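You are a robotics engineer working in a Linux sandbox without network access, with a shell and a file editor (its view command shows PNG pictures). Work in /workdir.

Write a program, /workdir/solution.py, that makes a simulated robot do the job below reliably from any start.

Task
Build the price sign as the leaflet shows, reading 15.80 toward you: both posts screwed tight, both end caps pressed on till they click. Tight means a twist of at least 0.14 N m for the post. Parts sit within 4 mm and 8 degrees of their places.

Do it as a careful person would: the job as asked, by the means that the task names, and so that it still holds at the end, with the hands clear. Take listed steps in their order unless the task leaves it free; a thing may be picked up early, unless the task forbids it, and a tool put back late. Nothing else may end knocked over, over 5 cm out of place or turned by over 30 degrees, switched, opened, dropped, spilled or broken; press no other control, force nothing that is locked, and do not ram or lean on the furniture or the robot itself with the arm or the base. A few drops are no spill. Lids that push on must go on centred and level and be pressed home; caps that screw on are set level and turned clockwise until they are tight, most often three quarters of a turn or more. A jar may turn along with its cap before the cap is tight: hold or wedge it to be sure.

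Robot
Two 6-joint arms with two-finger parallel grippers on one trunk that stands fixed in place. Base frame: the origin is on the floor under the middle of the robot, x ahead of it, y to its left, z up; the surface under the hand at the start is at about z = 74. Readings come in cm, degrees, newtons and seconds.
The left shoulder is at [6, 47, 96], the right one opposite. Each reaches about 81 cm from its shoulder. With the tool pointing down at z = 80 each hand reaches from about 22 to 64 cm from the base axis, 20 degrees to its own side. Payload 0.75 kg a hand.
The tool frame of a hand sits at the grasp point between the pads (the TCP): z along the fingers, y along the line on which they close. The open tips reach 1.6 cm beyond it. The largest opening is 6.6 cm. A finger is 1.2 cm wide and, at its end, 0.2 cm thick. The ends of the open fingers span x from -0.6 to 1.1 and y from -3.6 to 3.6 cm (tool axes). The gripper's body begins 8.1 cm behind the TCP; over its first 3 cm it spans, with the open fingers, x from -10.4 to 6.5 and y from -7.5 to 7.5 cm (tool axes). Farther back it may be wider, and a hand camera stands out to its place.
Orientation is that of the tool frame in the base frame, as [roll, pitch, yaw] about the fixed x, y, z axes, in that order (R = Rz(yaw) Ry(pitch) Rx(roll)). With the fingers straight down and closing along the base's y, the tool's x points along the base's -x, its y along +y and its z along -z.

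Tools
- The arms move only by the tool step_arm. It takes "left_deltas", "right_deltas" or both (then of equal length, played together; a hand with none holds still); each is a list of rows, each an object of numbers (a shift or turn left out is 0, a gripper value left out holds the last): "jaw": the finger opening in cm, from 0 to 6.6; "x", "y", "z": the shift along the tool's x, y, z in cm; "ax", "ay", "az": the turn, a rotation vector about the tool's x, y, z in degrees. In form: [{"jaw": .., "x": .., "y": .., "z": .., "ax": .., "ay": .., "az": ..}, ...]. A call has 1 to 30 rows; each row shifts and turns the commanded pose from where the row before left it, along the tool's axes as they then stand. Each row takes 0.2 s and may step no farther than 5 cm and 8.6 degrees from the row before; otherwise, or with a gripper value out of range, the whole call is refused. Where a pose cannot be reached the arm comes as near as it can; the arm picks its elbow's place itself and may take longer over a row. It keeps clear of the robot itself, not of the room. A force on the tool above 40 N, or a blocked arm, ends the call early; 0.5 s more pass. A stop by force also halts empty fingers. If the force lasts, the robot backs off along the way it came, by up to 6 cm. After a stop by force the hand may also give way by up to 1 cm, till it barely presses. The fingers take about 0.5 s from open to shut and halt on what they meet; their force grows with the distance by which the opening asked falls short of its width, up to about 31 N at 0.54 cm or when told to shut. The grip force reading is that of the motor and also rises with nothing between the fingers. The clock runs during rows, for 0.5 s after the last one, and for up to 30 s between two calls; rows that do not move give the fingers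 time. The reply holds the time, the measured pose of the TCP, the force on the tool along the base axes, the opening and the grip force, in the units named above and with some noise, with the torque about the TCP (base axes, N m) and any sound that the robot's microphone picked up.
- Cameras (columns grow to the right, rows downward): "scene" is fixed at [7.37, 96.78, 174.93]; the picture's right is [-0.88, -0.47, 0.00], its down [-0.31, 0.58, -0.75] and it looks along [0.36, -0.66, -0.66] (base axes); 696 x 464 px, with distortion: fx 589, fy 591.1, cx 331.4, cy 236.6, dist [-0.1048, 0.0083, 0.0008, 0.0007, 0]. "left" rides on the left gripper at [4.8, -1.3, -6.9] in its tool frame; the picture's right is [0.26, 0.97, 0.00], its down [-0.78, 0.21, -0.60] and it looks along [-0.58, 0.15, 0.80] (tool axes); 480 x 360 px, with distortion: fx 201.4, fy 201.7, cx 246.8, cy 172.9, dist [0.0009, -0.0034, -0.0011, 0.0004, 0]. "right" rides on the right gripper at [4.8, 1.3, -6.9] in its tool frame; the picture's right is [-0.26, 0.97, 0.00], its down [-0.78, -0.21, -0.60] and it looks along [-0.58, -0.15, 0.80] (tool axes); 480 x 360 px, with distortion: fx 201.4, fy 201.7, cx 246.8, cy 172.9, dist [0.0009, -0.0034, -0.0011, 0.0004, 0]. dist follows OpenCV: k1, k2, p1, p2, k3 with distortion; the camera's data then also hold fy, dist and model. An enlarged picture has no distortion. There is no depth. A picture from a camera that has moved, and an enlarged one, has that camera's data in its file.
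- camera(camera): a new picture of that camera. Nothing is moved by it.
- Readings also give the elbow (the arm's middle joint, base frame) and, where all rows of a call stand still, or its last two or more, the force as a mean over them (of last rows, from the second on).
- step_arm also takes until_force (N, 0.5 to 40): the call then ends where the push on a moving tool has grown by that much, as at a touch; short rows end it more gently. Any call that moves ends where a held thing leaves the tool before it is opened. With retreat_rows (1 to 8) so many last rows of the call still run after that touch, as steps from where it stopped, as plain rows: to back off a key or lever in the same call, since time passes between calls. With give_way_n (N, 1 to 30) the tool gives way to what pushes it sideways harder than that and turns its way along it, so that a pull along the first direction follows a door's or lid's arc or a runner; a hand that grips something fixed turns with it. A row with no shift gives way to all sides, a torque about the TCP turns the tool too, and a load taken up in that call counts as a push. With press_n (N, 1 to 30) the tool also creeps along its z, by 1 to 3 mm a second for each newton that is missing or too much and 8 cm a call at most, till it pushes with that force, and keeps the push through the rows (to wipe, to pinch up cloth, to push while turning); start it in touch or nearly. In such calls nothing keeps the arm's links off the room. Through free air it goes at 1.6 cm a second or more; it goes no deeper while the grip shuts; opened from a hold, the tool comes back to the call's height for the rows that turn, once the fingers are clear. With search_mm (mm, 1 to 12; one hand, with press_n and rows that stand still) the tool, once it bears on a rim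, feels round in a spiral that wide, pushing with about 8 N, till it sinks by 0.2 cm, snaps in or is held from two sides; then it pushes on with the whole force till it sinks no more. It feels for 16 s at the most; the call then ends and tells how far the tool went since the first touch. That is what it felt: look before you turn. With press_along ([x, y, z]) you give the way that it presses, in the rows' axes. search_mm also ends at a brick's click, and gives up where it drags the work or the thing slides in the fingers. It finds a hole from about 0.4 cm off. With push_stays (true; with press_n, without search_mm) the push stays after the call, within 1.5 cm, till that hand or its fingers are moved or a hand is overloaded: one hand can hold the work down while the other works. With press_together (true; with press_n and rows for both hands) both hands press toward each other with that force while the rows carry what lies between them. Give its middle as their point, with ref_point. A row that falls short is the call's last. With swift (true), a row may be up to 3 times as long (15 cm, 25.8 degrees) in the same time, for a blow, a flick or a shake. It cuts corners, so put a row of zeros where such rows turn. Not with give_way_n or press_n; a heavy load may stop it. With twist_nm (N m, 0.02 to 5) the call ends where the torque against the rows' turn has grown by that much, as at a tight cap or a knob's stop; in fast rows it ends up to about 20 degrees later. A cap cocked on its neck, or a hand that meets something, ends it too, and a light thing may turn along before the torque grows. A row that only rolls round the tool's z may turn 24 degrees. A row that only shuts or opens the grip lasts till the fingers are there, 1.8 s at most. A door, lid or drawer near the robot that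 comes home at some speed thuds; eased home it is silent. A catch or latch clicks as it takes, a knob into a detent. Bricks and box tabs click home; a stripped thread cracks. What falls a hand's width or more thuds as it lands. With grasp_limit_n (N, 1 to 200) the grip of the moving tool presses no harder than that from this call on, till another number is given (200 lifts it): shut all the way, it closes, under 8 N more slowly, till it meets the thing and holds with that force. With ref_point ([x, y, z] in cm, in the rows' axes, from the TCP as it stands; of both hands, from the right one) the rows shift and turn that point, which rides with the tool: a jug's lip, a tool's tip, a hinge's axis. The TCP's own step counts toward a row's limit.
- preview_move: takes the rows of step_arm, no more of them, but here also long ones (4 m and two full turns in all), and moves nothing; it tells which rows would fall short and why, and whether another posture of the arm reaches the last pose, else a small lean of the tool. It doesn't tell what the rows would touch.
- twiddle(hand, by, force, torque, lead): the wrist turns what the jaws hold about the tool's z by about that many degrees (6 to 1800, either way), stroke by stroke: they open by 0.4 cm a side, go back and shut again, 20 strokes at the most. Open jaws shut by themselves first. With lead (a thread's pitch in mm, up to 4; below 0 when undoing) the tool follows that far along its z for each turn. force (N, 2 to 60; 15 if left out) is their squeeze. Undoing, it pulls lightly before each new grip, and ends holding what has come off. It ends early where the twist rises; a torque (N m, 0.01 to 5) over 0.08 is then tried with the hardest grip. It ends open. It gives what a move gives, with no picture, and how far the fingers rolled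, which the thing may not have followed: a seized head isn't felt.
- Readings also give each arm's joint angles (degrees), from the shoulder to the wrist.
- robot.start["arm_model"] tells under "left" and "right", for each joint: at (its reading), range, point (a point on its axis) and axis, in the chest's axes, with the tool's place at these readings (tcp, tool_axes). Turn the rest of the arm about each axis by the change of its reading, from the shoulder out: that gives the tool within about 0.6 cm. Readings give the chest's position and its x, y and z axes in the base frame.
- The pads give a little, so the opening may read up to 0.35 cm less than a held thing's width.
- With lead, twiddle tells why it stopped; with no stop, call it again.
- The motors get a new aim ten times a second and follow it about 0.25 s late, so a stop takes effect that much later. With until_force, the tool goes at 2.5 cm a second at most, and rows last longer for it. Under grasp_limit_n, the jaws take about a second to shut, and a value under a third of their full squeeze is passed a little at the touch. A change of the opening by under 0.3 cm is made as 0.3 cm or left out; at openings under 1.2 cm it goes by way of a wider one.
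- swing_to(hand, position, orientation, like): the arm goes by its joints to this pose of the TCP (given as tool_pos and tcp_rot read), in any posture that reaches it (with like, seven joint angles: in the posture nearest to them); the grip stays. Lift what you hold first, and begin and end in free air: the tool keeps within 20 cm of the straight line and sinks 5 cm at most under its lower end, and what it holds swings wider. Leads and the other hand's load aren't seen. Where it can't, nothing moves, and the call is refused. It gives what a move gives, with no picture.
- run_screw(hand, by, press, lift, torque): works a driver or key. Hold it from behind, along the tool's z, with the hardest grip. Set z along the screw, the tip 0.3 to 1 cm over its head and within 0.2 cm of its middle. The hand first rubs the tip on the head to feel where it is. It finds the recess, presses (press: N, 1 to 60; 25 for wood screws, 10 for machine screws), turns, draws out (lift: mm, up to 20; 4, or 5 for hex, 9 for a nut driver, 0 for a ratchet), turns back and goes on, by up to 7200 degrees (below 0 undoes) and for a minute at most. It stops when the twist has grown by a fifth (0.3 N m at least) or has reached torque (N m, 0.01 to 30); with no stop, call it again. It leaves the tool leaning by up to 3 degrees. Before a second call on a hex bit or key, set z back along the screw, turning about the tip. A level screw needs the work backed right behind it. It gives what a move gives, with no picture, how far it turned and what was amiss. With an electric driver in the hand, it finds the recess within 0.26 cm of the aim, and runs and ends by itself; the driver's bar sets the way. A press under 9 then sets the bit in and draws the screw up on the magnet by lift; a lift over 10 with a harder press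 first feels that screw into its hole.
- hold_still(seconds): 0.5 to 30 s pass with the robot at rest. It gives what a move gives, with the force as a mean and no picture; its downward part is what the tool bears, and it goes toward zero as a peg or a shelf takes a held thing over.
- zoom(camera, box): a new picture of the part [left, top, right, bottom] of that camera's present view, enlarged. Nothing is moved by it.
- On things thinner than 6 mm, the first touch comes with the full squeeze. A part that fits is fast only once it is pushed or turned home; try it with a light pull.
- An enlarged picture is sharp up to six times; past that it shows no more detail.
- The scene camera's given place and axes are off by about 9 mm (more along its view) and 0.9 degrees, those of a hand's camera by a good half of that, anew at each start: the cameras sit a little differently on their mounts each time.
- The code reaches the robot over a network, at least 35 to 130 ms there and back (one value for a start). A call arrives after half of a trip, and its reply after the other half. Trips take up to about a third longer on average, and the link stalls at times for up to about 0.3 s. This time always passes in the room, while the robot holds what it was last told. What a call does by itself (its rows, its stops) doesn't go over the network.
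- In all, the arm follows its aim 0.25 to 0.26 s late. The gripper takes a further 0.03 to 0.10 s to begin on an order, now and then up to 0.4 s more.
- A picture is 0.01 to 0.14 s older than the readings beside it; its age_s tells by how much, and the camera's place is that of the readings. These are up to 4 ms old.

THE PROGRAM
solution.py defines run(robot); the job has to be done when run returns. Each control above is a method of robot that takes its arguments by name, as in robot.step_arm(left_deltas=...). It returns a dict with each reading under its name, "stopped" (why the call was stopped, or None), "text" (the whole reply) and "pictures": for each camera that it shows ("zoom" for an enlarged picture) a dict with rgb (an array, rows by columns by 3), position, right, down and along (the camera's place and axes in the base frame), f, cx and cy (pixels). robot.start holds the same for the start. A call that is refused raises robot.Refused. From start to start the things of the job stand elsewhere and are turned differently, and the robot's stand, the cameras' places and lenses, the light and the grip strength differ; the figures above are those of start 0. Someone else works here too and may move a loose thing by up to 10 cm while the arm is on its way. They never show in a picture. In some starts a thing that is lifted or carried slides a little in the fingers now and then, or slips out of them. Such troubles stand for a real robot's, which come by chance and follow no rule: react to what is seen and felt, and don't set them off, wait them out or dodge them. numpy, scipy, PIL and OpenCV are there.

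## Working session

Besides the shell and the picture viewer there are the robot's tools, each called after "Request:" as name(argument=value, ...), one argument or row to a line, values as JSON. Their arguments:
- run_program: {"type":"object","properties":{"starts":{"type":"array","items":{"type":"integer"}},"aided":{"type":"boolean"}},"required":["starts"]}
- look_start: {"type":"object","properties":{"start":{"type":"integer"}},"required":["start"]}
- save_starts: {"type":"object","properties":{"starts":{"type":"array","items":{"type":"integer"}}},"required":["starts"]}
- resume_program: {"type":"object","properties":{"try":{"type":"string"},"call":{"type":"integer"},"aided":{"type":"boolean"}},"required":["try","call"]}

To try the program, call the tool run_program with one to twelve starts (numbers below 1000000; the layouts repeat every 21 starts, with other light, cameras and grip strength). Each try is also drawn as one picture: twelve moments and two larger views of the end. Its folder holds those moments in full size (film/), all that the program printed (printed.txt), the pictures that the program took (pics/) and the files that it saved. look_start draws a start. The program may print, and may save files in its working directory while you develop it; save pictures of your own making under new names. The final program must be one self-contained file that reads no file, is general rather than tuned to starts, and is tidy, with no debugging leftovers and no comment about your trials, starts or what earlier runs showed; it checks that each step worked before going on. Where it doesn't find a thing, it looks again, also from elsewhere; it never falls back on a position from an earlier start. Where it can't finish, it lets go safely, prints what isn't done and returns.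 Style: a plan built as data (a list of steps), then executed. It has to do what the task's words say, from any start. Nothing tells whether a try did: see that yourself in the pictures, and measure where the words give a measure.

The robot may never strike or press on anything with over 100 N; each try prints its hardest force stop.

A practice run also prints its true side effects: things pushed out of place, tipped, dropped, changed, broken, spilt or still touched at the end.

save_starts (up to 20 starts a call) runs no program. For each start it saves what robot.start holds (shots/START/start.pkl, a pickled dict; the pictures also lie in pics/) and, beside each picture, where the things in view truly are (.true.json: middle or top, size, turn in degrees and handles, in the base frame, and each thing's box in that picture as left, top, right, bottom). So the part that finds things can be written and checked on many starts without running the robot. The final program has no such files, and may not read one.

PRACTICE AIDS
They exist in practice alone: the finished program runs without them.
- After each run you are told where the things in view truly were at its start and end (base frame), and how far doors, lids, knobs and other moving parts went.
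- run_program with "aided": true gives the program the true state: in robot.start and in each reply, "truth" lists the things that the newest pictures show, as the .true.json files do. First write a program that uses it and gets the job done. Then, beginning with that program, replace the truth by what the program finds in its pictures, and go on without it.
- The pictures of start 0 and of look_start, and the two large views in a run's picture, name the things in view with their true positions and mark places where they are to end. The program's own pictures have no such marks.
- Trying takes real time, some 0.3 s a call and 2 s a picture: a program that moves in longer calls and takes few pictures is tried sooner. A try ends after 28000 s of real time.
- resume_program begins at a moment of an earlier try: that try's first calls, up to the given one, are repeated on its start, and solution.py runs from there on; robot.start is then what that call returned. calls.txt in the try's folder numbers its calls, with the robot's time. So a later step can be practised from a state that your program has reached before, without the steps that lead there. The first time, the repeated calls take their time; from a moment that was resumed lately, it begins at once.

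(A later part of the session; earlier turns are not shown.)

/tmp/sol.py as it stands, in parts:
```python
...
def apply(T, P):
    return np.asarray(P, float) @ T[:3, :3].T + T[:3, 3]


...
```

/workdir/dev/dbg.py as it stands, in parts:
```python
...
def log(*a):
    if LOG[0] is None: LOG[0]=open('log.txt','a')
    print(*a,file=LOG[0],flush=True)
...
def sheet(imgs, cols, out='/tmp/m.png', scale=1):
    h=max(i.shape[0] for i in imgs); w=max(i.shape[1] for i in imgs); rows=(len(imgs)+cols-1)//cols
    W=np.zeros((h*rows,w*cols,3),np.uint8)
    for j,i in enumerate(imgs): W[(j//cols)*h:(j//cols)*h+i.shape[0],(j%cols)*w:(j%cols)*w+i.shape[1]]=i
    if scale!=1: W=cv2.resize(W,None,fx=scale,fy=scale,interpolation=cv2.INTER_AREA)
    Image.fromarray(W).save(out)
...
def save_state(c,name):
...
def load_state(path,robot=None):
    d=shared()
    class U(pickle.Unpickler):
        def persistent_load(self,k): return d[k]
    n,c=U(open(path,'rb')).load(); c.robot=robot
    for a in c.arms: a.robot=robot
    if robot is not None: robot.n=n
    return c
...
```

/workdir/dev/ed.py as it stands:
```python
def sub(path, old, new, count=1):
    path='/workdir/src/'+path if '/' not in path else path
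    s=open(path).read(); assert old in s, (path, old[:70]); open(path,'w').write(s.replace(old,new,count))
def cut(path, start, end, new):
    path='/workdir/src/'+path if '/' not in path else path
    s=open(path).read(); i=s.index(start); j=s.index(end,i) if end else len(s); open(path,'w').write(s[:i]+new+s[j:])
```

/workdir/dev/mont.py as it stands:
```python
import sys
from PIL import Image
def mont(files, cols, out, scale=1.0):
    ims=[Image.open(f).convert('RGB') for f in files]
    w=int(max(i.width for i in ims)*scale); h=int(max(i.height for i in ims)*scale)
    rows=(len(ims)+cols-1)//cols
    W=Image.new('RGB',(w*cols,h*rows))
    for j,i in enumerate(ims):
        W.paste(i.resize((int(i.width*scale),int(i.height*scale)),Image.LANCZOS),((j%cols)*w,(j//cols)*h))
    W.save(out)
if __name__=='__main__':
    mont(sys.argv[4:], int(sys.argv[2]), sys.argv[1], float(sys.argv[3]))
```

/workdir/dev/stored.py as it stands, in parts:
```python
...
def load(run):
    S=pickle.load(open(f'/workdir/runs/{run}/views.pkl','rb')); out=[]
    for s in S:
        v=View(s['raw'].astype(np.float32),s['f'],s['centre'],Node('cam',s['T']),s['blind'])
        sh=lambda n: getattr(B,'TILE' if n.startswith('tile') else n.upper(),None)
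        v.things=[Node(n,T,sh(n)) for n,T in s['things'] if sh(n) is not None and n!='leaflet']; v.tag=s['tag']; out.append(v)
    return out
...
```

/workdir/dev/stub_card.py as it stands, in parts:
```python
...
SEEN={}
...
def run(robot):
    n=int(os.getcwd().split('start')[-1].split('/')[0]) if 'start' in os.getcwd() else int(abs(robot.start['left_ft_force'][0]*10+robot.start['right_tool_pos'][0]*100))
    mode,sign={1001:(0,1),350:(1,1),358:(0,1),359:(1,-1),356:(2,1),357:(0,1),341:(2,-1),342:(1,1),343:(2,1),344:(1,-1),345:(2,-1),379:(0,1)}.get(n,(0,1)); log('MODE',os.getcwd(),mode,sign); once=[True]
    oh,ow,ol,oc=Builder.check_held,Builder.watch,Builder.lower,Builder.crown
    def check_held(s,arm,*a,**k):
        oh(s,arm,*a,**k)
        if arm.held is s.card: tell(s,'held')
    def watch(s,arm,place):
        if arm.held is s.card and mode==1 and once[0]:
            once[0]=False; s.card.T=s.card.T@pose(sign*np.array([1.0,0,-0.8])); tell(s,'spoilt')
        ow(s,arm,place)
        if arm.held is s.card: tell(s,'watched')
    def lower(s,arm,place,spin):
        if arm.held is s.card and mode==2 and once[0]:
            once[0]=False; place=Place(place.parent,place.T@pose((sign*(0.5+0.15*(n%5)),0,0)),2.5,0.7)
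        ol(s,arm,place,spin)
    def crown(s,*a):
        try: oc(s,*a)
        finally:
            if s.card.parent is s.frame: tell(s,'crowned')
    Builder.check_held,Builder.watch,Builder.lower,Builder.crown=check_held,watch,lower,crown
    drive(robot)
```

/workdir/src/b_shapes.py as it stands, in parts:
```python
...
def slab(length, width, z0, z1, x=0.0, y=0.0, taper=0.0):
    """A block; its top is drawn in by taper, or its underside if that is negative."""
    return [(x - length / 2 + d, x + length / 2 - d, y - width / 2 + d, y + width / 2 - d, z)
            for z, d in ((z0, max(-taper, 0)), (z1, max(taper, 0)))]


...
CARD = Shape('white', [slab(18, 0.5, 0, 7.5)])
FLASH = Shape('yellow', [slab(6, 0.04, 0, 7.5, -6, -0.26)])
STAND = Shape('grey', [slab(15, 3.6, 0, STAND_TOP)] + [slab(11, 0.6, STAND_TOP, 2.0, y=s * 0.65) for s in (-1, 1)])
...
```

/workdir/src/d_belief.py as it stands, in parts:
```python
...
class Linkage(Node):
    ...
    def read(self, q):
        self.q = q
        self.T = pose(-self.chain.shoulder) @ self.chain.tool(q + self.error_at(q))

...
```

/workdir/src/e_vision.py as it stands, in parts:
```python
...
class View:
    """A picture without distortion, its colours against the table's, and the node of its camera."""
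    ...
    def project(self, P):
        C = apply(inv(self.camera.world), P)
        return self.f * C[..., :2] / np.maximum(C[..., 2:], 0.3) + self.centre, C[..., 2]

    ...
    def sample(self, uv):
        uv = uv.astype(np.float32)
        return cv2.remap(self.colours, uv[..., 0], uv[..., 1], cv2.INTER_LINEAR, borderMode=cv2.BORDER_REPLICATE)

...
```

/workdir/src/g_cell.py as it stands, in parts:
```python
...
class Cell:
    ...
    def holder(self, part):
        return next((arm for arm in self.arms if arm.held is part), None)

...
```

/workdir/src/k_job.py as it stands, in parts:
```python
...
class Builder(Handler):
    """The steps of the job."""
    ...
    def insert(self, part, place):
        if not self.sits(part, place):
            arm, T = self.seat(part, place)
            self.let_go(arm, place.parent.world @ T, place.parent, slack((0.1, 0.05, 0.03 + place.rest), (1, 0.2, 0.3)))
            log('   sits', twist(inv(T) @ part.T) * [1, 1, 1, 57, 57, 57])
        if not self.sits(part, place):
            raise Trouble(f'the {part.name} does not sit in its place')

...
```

```bash
cd /workdir; sed -n '/seat the card call/,/check the finished/p' runs/055_start344/log.txt | grep -v "ease" | sed -e 's/  */ /g' -e 's/fresh//' | cut -c1-150 | head -90
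```

```text
## 35 seat the card call 1164 cpu 132 wall 1736
 v273 [1167] right f197 0.1s leaflet:0.65 (4)
 v274 [1169] right f365 0.1s leaflet:0.48 (4)
 jaw 1.4 0.5 lean 38.124587323592394 skew 24.999999999973404 q [ 18. 61. 46. 30. 45. -99.] at [ 0.04 -0.28 6.61]
 [1183 step_arm] {} stopped in row 1 (right hand): the force on the tool passed its limit at 40 N (the reading | ['time_s: 1470.3', 'stops so far: 3, 
 [1185 step_arm] {} stopped in row 1 (right hand): the force on the tool passed its limit at 40 N (the reading | ['time_s: 1472.2', 'stops so far: 4, 
 [1187 step_arm] {} stopped in row 1 (right hand): the force on the tool passed its limit at 40 N (the reading | ['time_s: 1474.0', 'stops so far: 5, 
 [1189 step_arm] {} stopped in row 1 (right hand): the force on the tool passed its limit at 40 N (the reading | ['time_s: 1475.9', 'stops so far: 6, 
 [1191 step_arm] {} stopped in row 1 (right hand): the force on the tool passed its limit at 40 N (the reading | ['time_s: 1477.9', 'stops so far: 7, 
 [1193 step_arm] {} stopped in row 1 (right hand): the force on the tool passed its limit at 40 N (the reading | ['time_s: 1480.0', 'stops so far: 8, 
 v275 [1202] right f197 0.5s card:0.69 flash:0.00 (4)
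 v276 [1202] right f197 0.3s card:0.95 flash:0.00 (4)
 >> held true [ 34.3 -23.5 -11.5] tilt 27 belief-true [ 0.37 -0.07 0.21] 
 v277 [1205] right f197 0.6s card:0.95 flash:0.00 tile "6":0.55 tile "9":0.66 (8)
 >> held true [0. 0. 8.] tilt 4 belief-true [ 0.29 -0.26 -0.07] 
 v278 [1207] right f197 0.5s card:0.98 flash:0.00 tile "6":0.55 (8)
 >> spoilt true [-0.2 0. 5.8] tilt 3 belief-true [0.32 0.7 0.83] 
 v279 [1210] left f197 0.4s rail:0.71 card:0.52 flash:0.74 (11)
 DOUBT 0.5826995010249555 0.7648208998511388
 v280 [1211] left f527 0.9s card:0.56 flash:0.64 (5)
 v281 [1211] left f527 0.5s rail:0.27 card:0.63 flash:0.67 (5)
 v282 [1211] left f527 0.5s rail:0.16 card:0.64 (5)
 watched from [ 0.67 -0.56 -0.49] tool play [ 0.09 0.2 -0.06 -0.54 0.03 0.33]
 >> watched true [-0.3 0. 6.1] tilt 3 belief-true [ 0.02 -0.24 -0.2 ] 
 v283 [1214] scene f2229 0.4s card:0.92 flash:0.44 right post:0.20 (7)
 v284 [1215] right f247 0.7s base:0.35 card:0.96 flash:0.00 tile "6":0.57 tile "9":0.70 (7)
 >> held true [-0.3 0. 6.1] tilt 3 belief-true [ 0.04 -0.22 -0.19] 
 v285 [1217] right f245 0.4s rack:0.62 base:0.40 card:0.96 flash:0.00 tile "6":0.59 tile "9":0.69 (7)
 >> held true [0. 0.1 6. ] tilt 2 belief-true [-0.06 -0.23 0.02] 
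 v286 [1231] right f197 0.4s rail:0.68 card:0.79 flash:0.00 tile "6":0.30 (8)
 v287 [1231] right f197 0.5s rail:0.72 card:0.82 flash:0.00 tile "6":0.30 tile "9":0.75 (8)
 v288 [1231] right f197 0.6s rail:0.70 card:0.82 flash:0.00 tile "6":0.31 (8)
 >> held true [0.2 0.4 4.5] tilt 5 belief-true [ 0.18 -0.19 -0.25] 
 at [-0.46 0.4 0.52 0.64 2.93 -0.1 ] [ 1.2 1.6 -1.3]
 v289 [1233] right f197 0.5s card:0.95 flash:0.00 tile "6":0.61 tile "9":0.58 (8)
 v290 [1236] left f197 0.5s card:0.52 flash:0.72 right cap:0.58 (11)
 v291 [1237] left f529 0.3s card:0.64 flash:0.62 (6)
 v292 [1237] left f529 0.3s card:0.61 flash:0.61 (6)
 v293 [1237] left f529 0.4s card:0.63 (6)
 watched from [ 0.67 -0.56 -0.49] tool play [ 0.08 0.27 -0.24 -0.33 -0.13 0.27]
 >> watched true [0.3 0.5 6.1] tilt 5 belief-true [-0.02 -0.11 0.08] 
 v294 [1240] scene f2229 0.5s card:1.00 flash:0.69 right post:0.22 (8)
 v295 [1241] right f241 0.5s rail:0.01 card:0.85 flash:0.00 tile "6":0.53 (8)
 >> held true [0.3 0.5 6.1] tilt 5 belief-true [ 0.03 -0.08 -0. ] 
 v296 [1244] right f257 0.5s card:0.96 flash:0.00 tile "6":0.56 (8)
 >> held true [-0.1 -0.1 5.9] tilt 2 belief-true [ 0.21 -0. -0.08] 
 v297 [1256] right f197 0.5s card:0.99 flash:0.00 tile "9":0.66 (7)
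 >> held true [-0.2 0.1 5.2] tilt 2 belief-true [ 0.25 -0.01 -0.22] 
 at [-0.19 0.03 1.25 0.17 0.75 0.26] [-4.7 -7. -4.1]
 v298 [1258] right f255 0.5s card:0.96 flash:0.00 tile "6":0.60 tile "9":0.72 (8)
 >> held true [-0.2 0.1 6.1] tilt 2 belief-true [ 0.27 -0.04 -0.11] 
 v299 [1275] right f197 0.4s card:0.96 flash:0.00 tile "9":0.60 (7)
 >> held true [-0.1 0. 5.2] tilt 2 belief-true [ 0.26 -0.18 -0.22] 
 at [ 0.17 0.19 1.25 0.84 -0.59 0.25] [ 7.8 11. 6. ]
 v300 [1277] right f261 0.5s card:0.97 flash:0.00 tile "6":0.70 (8)
 >> held true [ 0. -0.1 6.1] tilt 1 belief-true [ 0.25 -0.23 -0.14] 
 v301 [1294] right f197 0.5s card:0.95 flash:0.00 tile "9":0.67 (8)
 >> held true [-0.2 -0.1 5.2] tilt 1 belief-true [ 0.3 -0.29 -0.23] 
 at [ 0.35 0.17 1.25 1.45 -0.26 0.16] [-0.9 -1.6 -3. ]
 v302 [1296] right f197 0.4s card:0.98 flash:0.00 tile "9":0.54 (7)
 v303 [1299] left f197 0.5s rail:0.64 card:0.88 flash:0.33 (8)
 v304 [1300] left f524 0.5s card:0.86 flash:0.29 right cap:0.62 (8)
 watched from [ 0.61 -0.67 -0.44] tool play [ 0.07 0.07 -0.18 -0.29 -0.08 0.2 ]
 >> watched true [ 0. -0.2 6. ] tilt 1 belief-true [ 0.15 -0.42 -0.44] 
 v305 [1303] scene f2229 0.5s card:0.93 flash:0.48 right post:0.21 (8)
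 v306 [1304] right f265 0.5s card:0.81 flash:0.00 tile "6":0.61 (8)
 >> held true [ 0. -0.2 6. ] tilt 1 belief-true [ 0.16 -0.36 -0.36] 
 v307 [1307] right f257 0.5s card:0.95 flash:0.00 tile "6":0.51 (8)
 >> held true [-0.2 0.2 6.3] tilt 2 belief-true [ 0.29 -0.32 -0.48] 
 v308 [1315] right f197 0.3s rail:0.63 card:1.00 tile "9":0.67 (6)
 >> held true [-0.3 0.2 5.2] tilt 2 belief-true [ 0.35 -0.19 -0.48] 
 at [-0.07 0.03 1. 0.18 0.11 0.1 ] [-3.1 -4.8 -4.3]
 v309 [1317] right f254 0.5s card:0.95 flash:0.00 tile "6":0.62 (8)
 >> held true [-0.1 0.3 6.4] tilt 2 belief-true [ 0.29 -0.27 -0.43] 
 v310 [1332] right f197 0.3s card:1.00 tile "9":0.59 (5)
 >> held true [-0.4 0.1 5.2] tilt 2 belief-true [ 0.27 -0.24 -0.43] 
 at [ 0.09 -0.1 1.05 0.91 -0.02 0.06] [-1.3 -2.5 -2.8]
 v311 [1334] right f255 0.5s card:0.95 flash:0.00 tile "6":0.63 (7)
 >> held true [-0.2 0.2 6.3] tilt 1 belief-true [ 0.24 -0.23 -0.39] 
 v312 [1349] right f197 0.3s card:0.96 tile "9":0.64 (6)
 >> held true [-0.2 0.1 5.2] tilt 1 belief-true [ 0.3 -0.29 -0.42] 
 at [ 0.14 0.13 1.06 1.02 -0.1 0.35] [0.3 0.4 0.1]
 v313 [1351] right f258 0.5s card:0.97 flash:0.00 tile "6":0.58 tile "9":0.75 (8)
 >> held true [-0.2 0.1 6.2] tilt 1 belief-true [ 0.34 -0.37 -0.32] 
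 v314 [1367] right f197 0.3s card:0.97 tile "9":0.64 (6)
 >> held true [-0.2 0.4 5.2] tilt 1 belief-true [ 0.3 -0.32 -0.39] 
 at [-0.1 0.16 1.1 1.39 -0.58 0.41] [-1.8 -2.4 -1.4]
 v315 [1369] right f251 0.5s card:0.97 flash:0.00 tile "6":0.59 (8)
 >> held true [-0.1 0.4 6.3] tilt 1 belief-true [ 0.31 -0.35 -0.36] 
 v316 [1379] right f197 0.3s rail:0.75 card:1.00 tile "9":0.57 (7)
```

```bash
cd /workdir; rm -f /tmp/m.png; R=runs/055_start344/v; grep -B3 "   front" runs/055_start379/log.txt | cut -c1-100; grep -B4 "watched from" runs/055_start359/log.txt | tail -12 | cut -c1-100; n=$(grep -B1 "   front" runs/055_start379/log.txt | head -1 | awk '{print substr($1,2)}'); python3 dev/mont.py /tmp/m.png 2 1.7 $R/279.jpg $R/280.jpg $R/304.jpg runs/055_start379/v/$n.jpg
```

```text
   sits [ 0.02  0.05  0.   -0.01 -0.09  0.09]
  v362 [1404] right f197 0.5s rack:0.42 base:0.68 card:0.73 (11)
  v363 [1405] right f391 0.8s rack:0.50 flash:0.59 tile "6":0.00 tile ".":0.50 (14)
   front [-0.04  0.09  0.05  0.08 -0.17  0.03] [0.8532945312928413, 0.587616387535544] [ 0.6   0.55 
   DOUBT 0.5374885059023807 0.5171458005591849
  v272 [1084] left f533 0.7s rail:0.53 card:0.25 flash:0.31 left cap:0.18 (5)
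   DOUBT 0.5636366115344582 0.8501693355184813
  v273 [1084] left f533 1.5s card:0.94 (5)
   watched from [ 0.59 -0.51 -0.63] tool play [-0.03  0.12 -0.13 -0.14  0.06 -0.19]
--
   at [-0.06  0.09  1.87  1.03 -0.39  0.37] [ 7.9 10.9  6. ]
  v278 [1102] right f197 0.5s card:1.00 flash:0.40 tile "3":0.70 tile "6":0.38 tile "9":0.61 (10)
  v279 [1105] left f197 0.3s frame:0.71 card stand:0.73 card:0.92 flash:0.75 right post:0.72 (8)
  v280 [1106] left f542 0.4s rail:0.74 card stand:0.67 card:0.93 right post:0.74 (9)
   watched from [ 0.53 -0.61 -0.59] tool play [-0.04  0.13 -0.2   0.28 -0.02  0.09]
```

View /tmp/m.png

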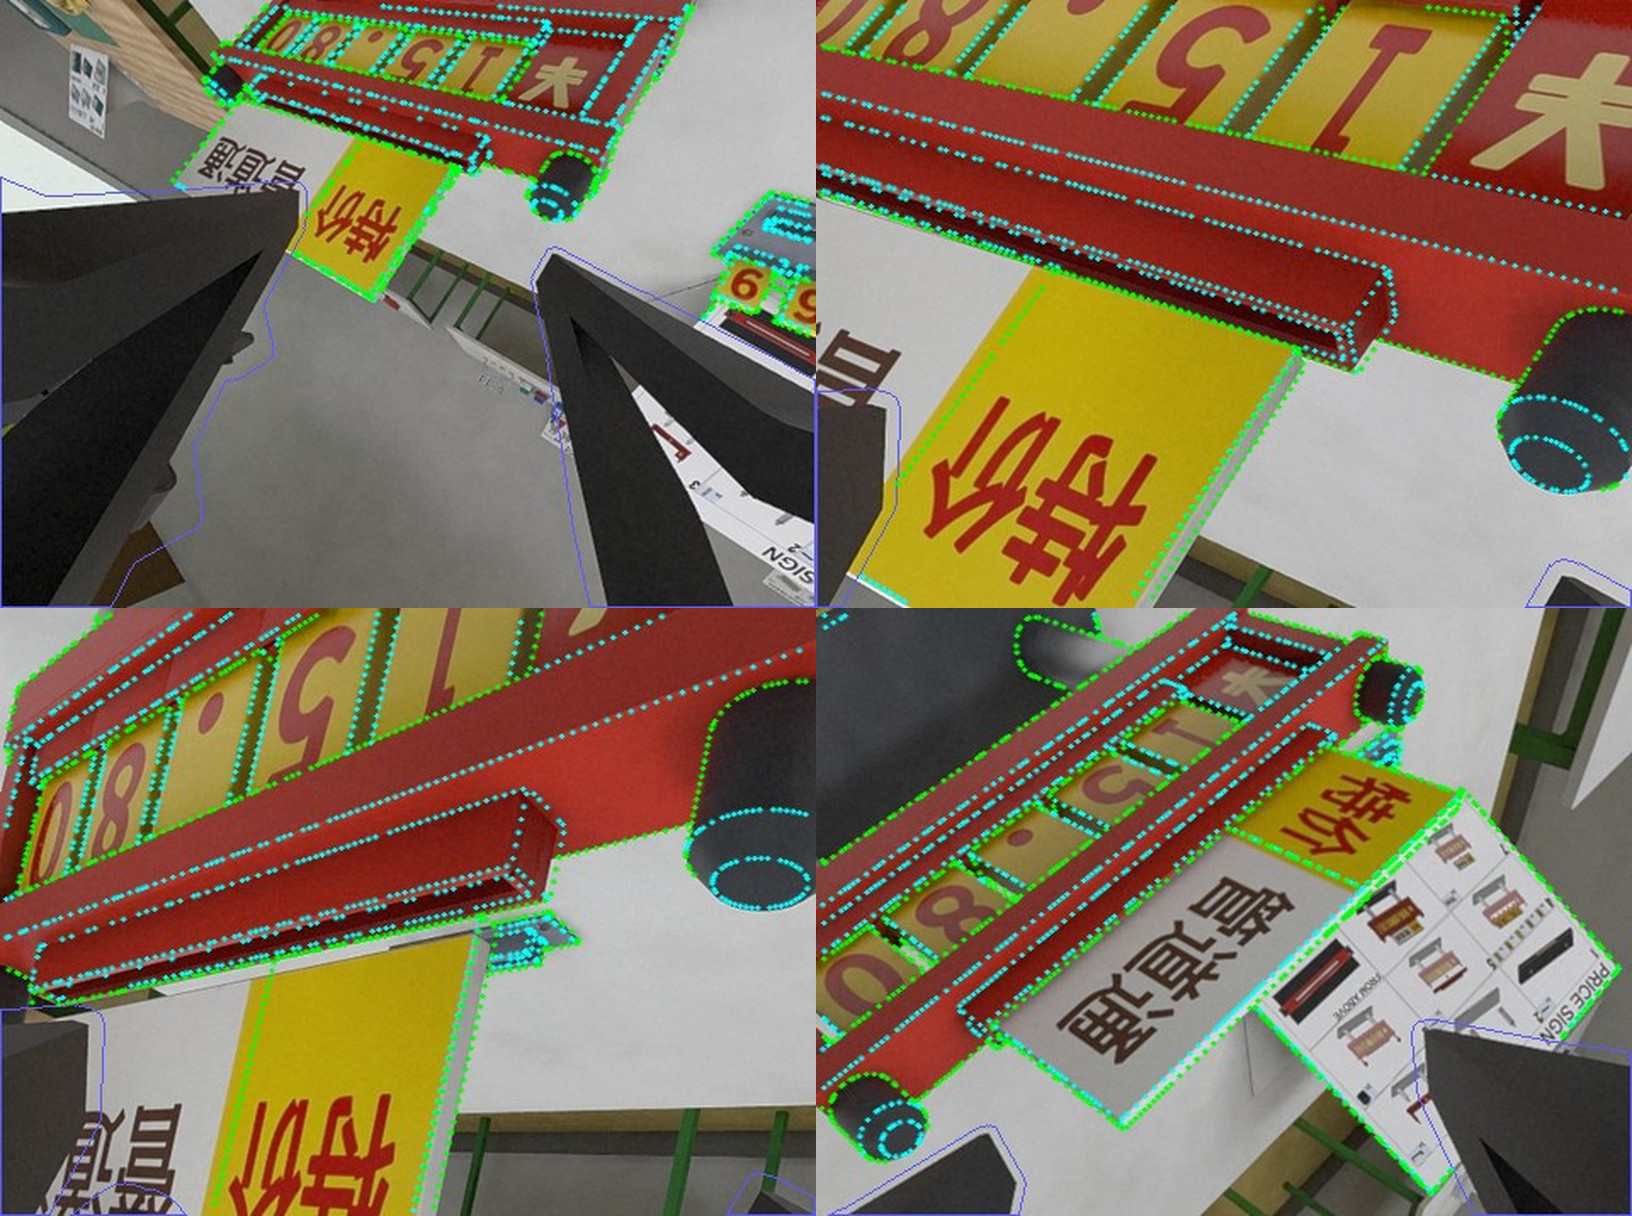

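```bash
cd /workdir; cat > dev/flash.py <<'E'
import sys; sys.path.insert(0,'/workdir/dev')
from drive import *
import json
ims=[]
for s in (379,357,350,343,356,1001):
    d=f'/workdir/runs/055_start{s}'; c=load_state(d+'/s36.pkl')
    L=open(d+'/log.txt').read().split('\n'); i=max(k for k,l in enumerate(L) if l.startswith('   front')); v=[l for l in L[:i] if l.startswith('  v')][-1].split(); cam=getattr(c,v[2]).camera; f0=float(v[3][1:])
    fs=sorted(glob.glob(d+'/pics/*_zoom.json'),key=lambda f:-int(os.path.basename(f).split('_')[0]))
    f=next(f for f in fs if abs(json.load(open(f))['f']-f0)<1); j=json.load(open(f)); rgb=np.array(Image.open(f[:-4]+'png').convert('RGB'))
    view=View(rgb.astype(np.float32),j['f'],(j['cx'],j['cy']),cam)
    x,z=np.meshgrid(np.arange(-10,10,0.025),np.arange(8.2,0.5,-0.025))
    im=view.sample(view.project(apply(c.card.world,np.stack([x,np.full_like(x,-0.25),z],-1)))[0]); ims.append(im.astype(np.uint8))
    yl=(im[...,0]-im[...,2])/(im[...,0]+1)
    for zz in (6.9,2.2):
        r=np.abs(z[:,0]-zz)<0.2; p=yl[r].mean(0); k=np.flatnonzero(p>0.5*np.percentile(p,80)); print(s,zz,'yellow from %.2f to %.2f'%(x[0,k[0]],x[0,k[k<500][-1]]),end=' | ')
    col=np.abs(x[0]+8.5)<0.2; p=yl[:,col].mean(1); k=np.flatnonzero(p>0.5*np.median(p)); print('top %.2f'%z[k[0],0])
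sheet(ims,2)
E
rm -f /tmp/m.png; python3 dev/flash.py
```

```text
379 6.9 yellow from -9.02 to -2.60 | 379 2.2 yellow from -9.05 to -2.60 | top 7.50
357 6.9 yellow from -9.00 to -2.55 | 357 2.2 yellow from -10.00 to -2.55 | top 7.52
350 6.9 yellow from -8.92 to -2.55 | 350 2.2 yellow from -9.00 to -2.57 | top 7.50
343 6.9 yellow from -8.97 to -2.50 | 343 2.2 yellow from -9.00 to -2.50 | top 7.47
356 6.9 yellow from -9.20 to -2.60 | 356 2.2 yellow from -9.20 to -2.60 | top 7.47
1001 6.9 yellow from -9.00 to -2.55 | 1001 2.2 yellow from -9.02 to -2.55 | top 7.47
```

View /tmp/m.png

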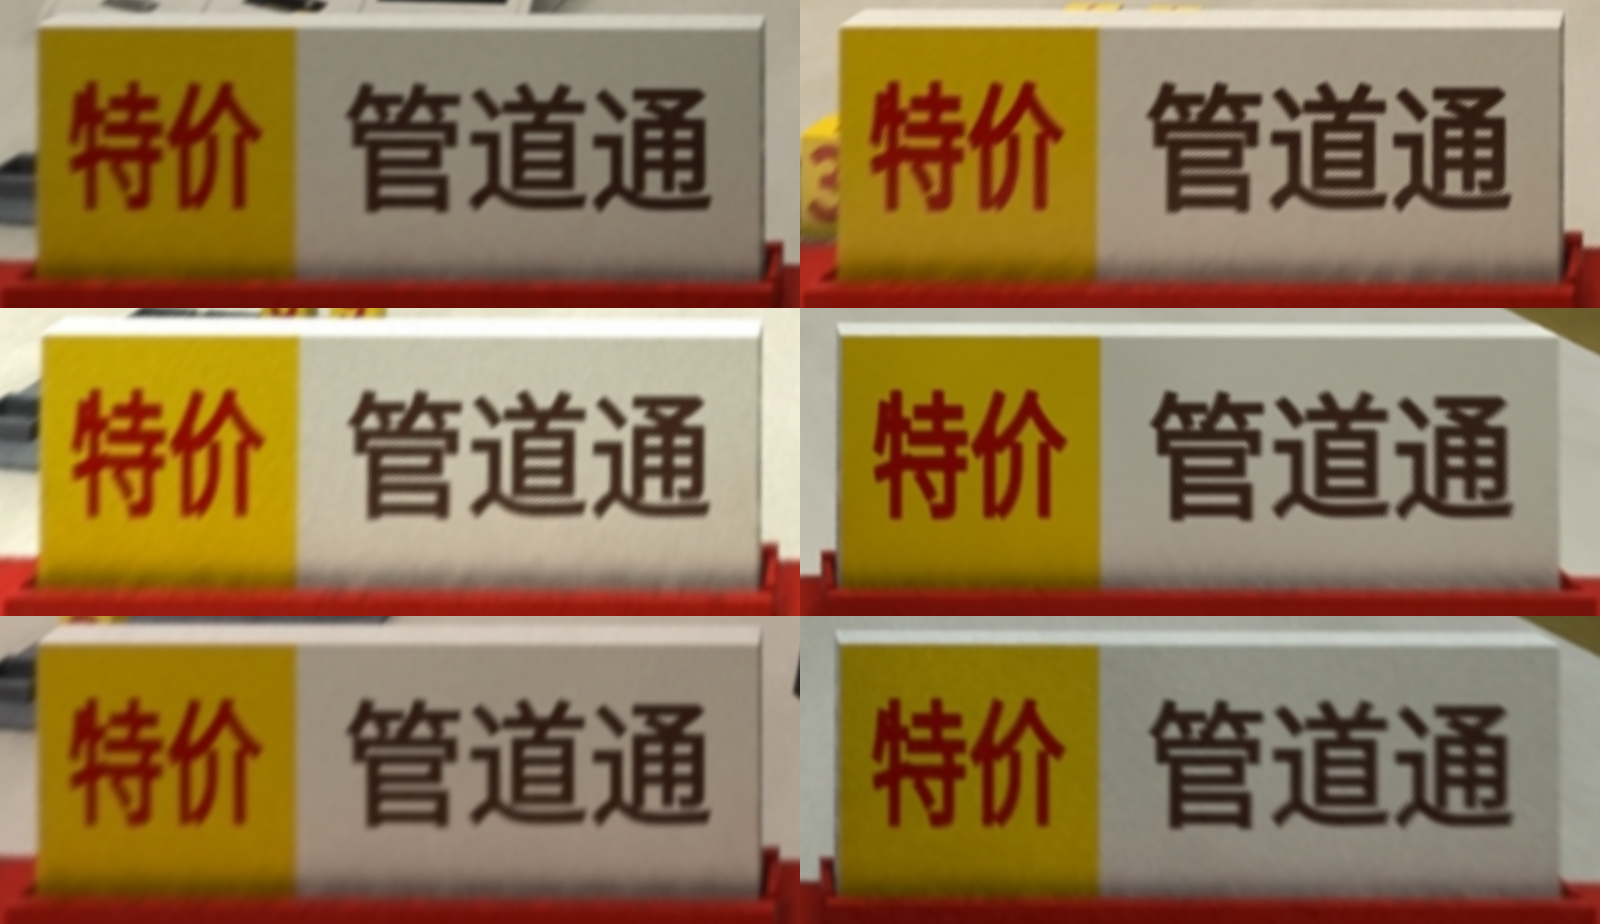

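```bash
cd /workdir; python3 - <<'E'
import sys; sys.path.insert(0,'dev')
from ed import *
sub('b_shapes.py',"slab(6, 0.04, 0, 7.5, -6, -0.26)","slab(6.48, 0.04, 0, 7.5, -5.76, -0.26)")
E
f(){ sed -e 's/  */ /g' -e 's/\[ /[/g' | cut -c1-${1:-140}; }
echo 357; grep -B6 -A6 "TROUBLE" runs/055_start357/log.txt | f
echo 341; sed -n '/screw the left post tight call/,/screw the right post tight call/p' runs/055_start341/log.txt | grep -E "jaw|  at |watched|TROUB|DOUBT" | f
echo 379; sed -n '/press the left cap on call/,/seat the card call/p' runs/055_start379/log.txt | grep -E "##|jaw|  at |watched|TROUB|DOUBT|sits" | f; grep "^##" runs/055_start379/log.txt | awk '{print $2, $(NF-4)}' | paste -s -d,
```

```text
357
 sink [-0.02 -0.25 0.61] 15.3 [3. 0.2 18.1] 1
== saved s35 at call 1046
## 35 seat the card call 1046 cpu 125 wall 1599
 v246 [1049] right f197 0.1s card:0.61 flash:0.00 (4)
 v247 [1049] right f197 0.1s card:0.60 flash:0.00 (4)
 v248 [1049] right f197 0.2s flash:0.00 (4)
!! TROUBLE seat the card : the right arm cannot go straight there
 v249 [1055] right f197 0.1s flash:0.10 (3)
 v250 [1057] right f367 0.1s (2)
 jaw 0.68 0.5 lean 31.142329412119764 skew 11.999999999987825 q [11. 58. 49. 33. 63. 91.] at [0.56 -0.08 6.36]
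 ease [-0.12 0.16 0.14] 0.62 [-12.2 -3. -6.1]
 ease [-0.12 0.18 0.17] 0.6 [23.2 3.8 -4.1]
 ease [-0.22 0.19 0.17] 0.6 [4.5 2.6 -6.2]
341
 jaw 2.42 2.5 lean 0.31106370839381664 skew 0.0 q [-9. 8. 134. 1. 39. -4.] at [0.08 0.29 7.75]
 at [0.16 0.09 1.07 0.27 -0.52 0.01] [-0.6 0.6 -2.5]
 watched from [0.05 0.97 -0.25] tool play [-0.04 0.01 -0.2 0.15 -0.07 -0.01]
 at [-0.11 0. 0.72 0.07 0.12 -0.1 ] [0. 1.1 -0.8]
 at [-0.17 0.14 1.23 0.35 0.22 0.2 ] [-1.3 1.1 -1.8]
 at [0.13 -0.02 1.15 0.08 0.98 -0.34] [-2.2 2.8 -2.5]
 watched from [0.05 0.97 -0.25] tool play [0. -0.05 -0.24 0.27 -0.15 0.07]
 at [-0.13 -0.02 0.78 0.17 0.34 -0.15] [0. -0.4 -1.7]
 at [0.07 -0.01 1.29 0.54 0.4 0.04] [0. 0.9 -1.5]
 at [0.03 0.27 1.12 0.24 0.49 -0.08] [-0.7 0.8 -3.2]
 at [0.13 0.14 0.96 0.54 -0.25 -0.08] [3.6 -3.6 0.7]
 at [0.32 0.1 1.04 0.42 0.83 -0.05] [-1.3 1.2 -1.5]
!! TROUBLE screw the left post tight : the left post does not go into its place
 jaw 2.42 2.5 lean 0.19730758177459096 skew 0.0 q [-12. 10. 129. 0. 41. 5.] at [0.08 0.29 7.75]
 at [0.02 -0.03 0.49 -0.13 0.14 -0.14] [-0.7 1.6 -0.1]
379
## 33 press the left cap on call 1108 cpu 126 wall 1679
 jaw 2.09 2.2 lean 0.14870294754769178 skew 0.0 q [40. 19. 133. -1. 29. 31.] at [-0. 0.3 2.15]
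 at [0. 0.08 1.33 0.28 0.25 0.23] [1.7 -1. 1.1]
 at [0.04 0.07 1.33 0.55 -0.19 -0. ] [2.4 -3. 0.7]
 at [-0.19 0.07 0.17 0.29 -0.05 0.16] [2.5 -3.3 0.5]
 sits [-0.07 -0.05 -0.01 -0.35 0. 0. ]
## 34 press the right cap on call 1185 cpu 132 wall 1769
 jaw 2.06 2.2 lean 37.47842160734237 skew 0.0 q [5. 31. 122. 59. 46. -141.] at [-0.39 0.1 2.12]
 DOUBT 0.2742420391439402 0.4231166402017915
 DOUBT 0.2627779751355171 0.44036476861243173
 DOUBT 0.2574604059484596 0.41554697849770167
 at [0.14 0.07 1.37 0.45 0.29 0.11] [-2.7 3.6 -2.5]
 watched from [0.67 0.55 -0.49] tool play [-0.06 -0.09 -0. -0.13 0.16 0.02]
 DOUBT 0.48254668391354283 0.7860972196580596
 DOUBT 0.2863394041353617 0.7226378808127728
 DOUBT 0.576785714887185 0.6577587061853487
 DOUBT 0.5891623568121336 0.6733302209564289
 DOUBT 0.5642425715784238 0.6675673175159259
 at [0.26 -0.21 0.68 0.52 -0.14 -0.14] [0.9 -1.5 1.7]
 DOUBT 0.4122609514093713 0.6441908868059378
 DOUBT 0.4450041515167035 0.6500453580927223
 at [-0.29 0.27 1.8 2.73 -7.71 -0.59] [-2. 3.8 -1.1]
!! TROUBLE press the right cap on : the left arm cannot reach that pose
 jaw 2.11 2.2 lean 37.286343754200885 skew 0.0 q [36. 28. 130. -63. 44. 146.] at [-0.28 0.28 2.12]
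 at [0.11 0.03 0.21 0.09 0.09 -0.18] [1. -1.5 0.8]
 sits [0. -0.02 0.15 0.17 0.04 -0. ]
## 35 seat the card call 1332 cpu 151 wall 1966
0 0,1 18,2 46,3 82,4 109,5 112,6 131,7 151,8 171,9 220,10 243,11 271,12 271,13 271,14 271,15 271,16 271,17 271,18 419,19 419,20 419,21 419,22 419,23 419,24 419,25 623,26 767,27 806,28 848,29 885,30 919,31 957,32 1035,33 1108,34 1185,35 1332,36 1405,end 1409
```

```bash
cd /workdir; python3 - <<'E'
import sys; sys.path.insert(0,'dev')
from ed import *
cut('dev/stub_card.py',"mode,sign={","; log('MODE'","mode,sign={371:(1,1),380:(1,-1),363:(1,1),365:(1,-1)}.get(n,(0,1))")
sub('dev/stub_card.py',"    Builder.check_held,Builder.watch,Builder.lower,Builder.crown=check_held","""    op=Builder.picture; count=[0]
    def picture(s,camera,*a,**k):
        v=op(s,camera,*a,**k)
        if s.holder(s.card) and count[0]<16:
            count[0]+=1
            for t in s.robot.truth: SEEN[t['name']]=t
            s.dev=(v,dict(SEEN)); save_state(s,'w%02d'%count[0]); del s.dev
        return v
    Builder.picture=picture
    Builder.check_held,Builder.watch,Builder.lower,Builder.crown=check_held""")
E
cp dev/stub_card.py solution.py; python3 -c "import solution"
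```

```text
(no output)
```

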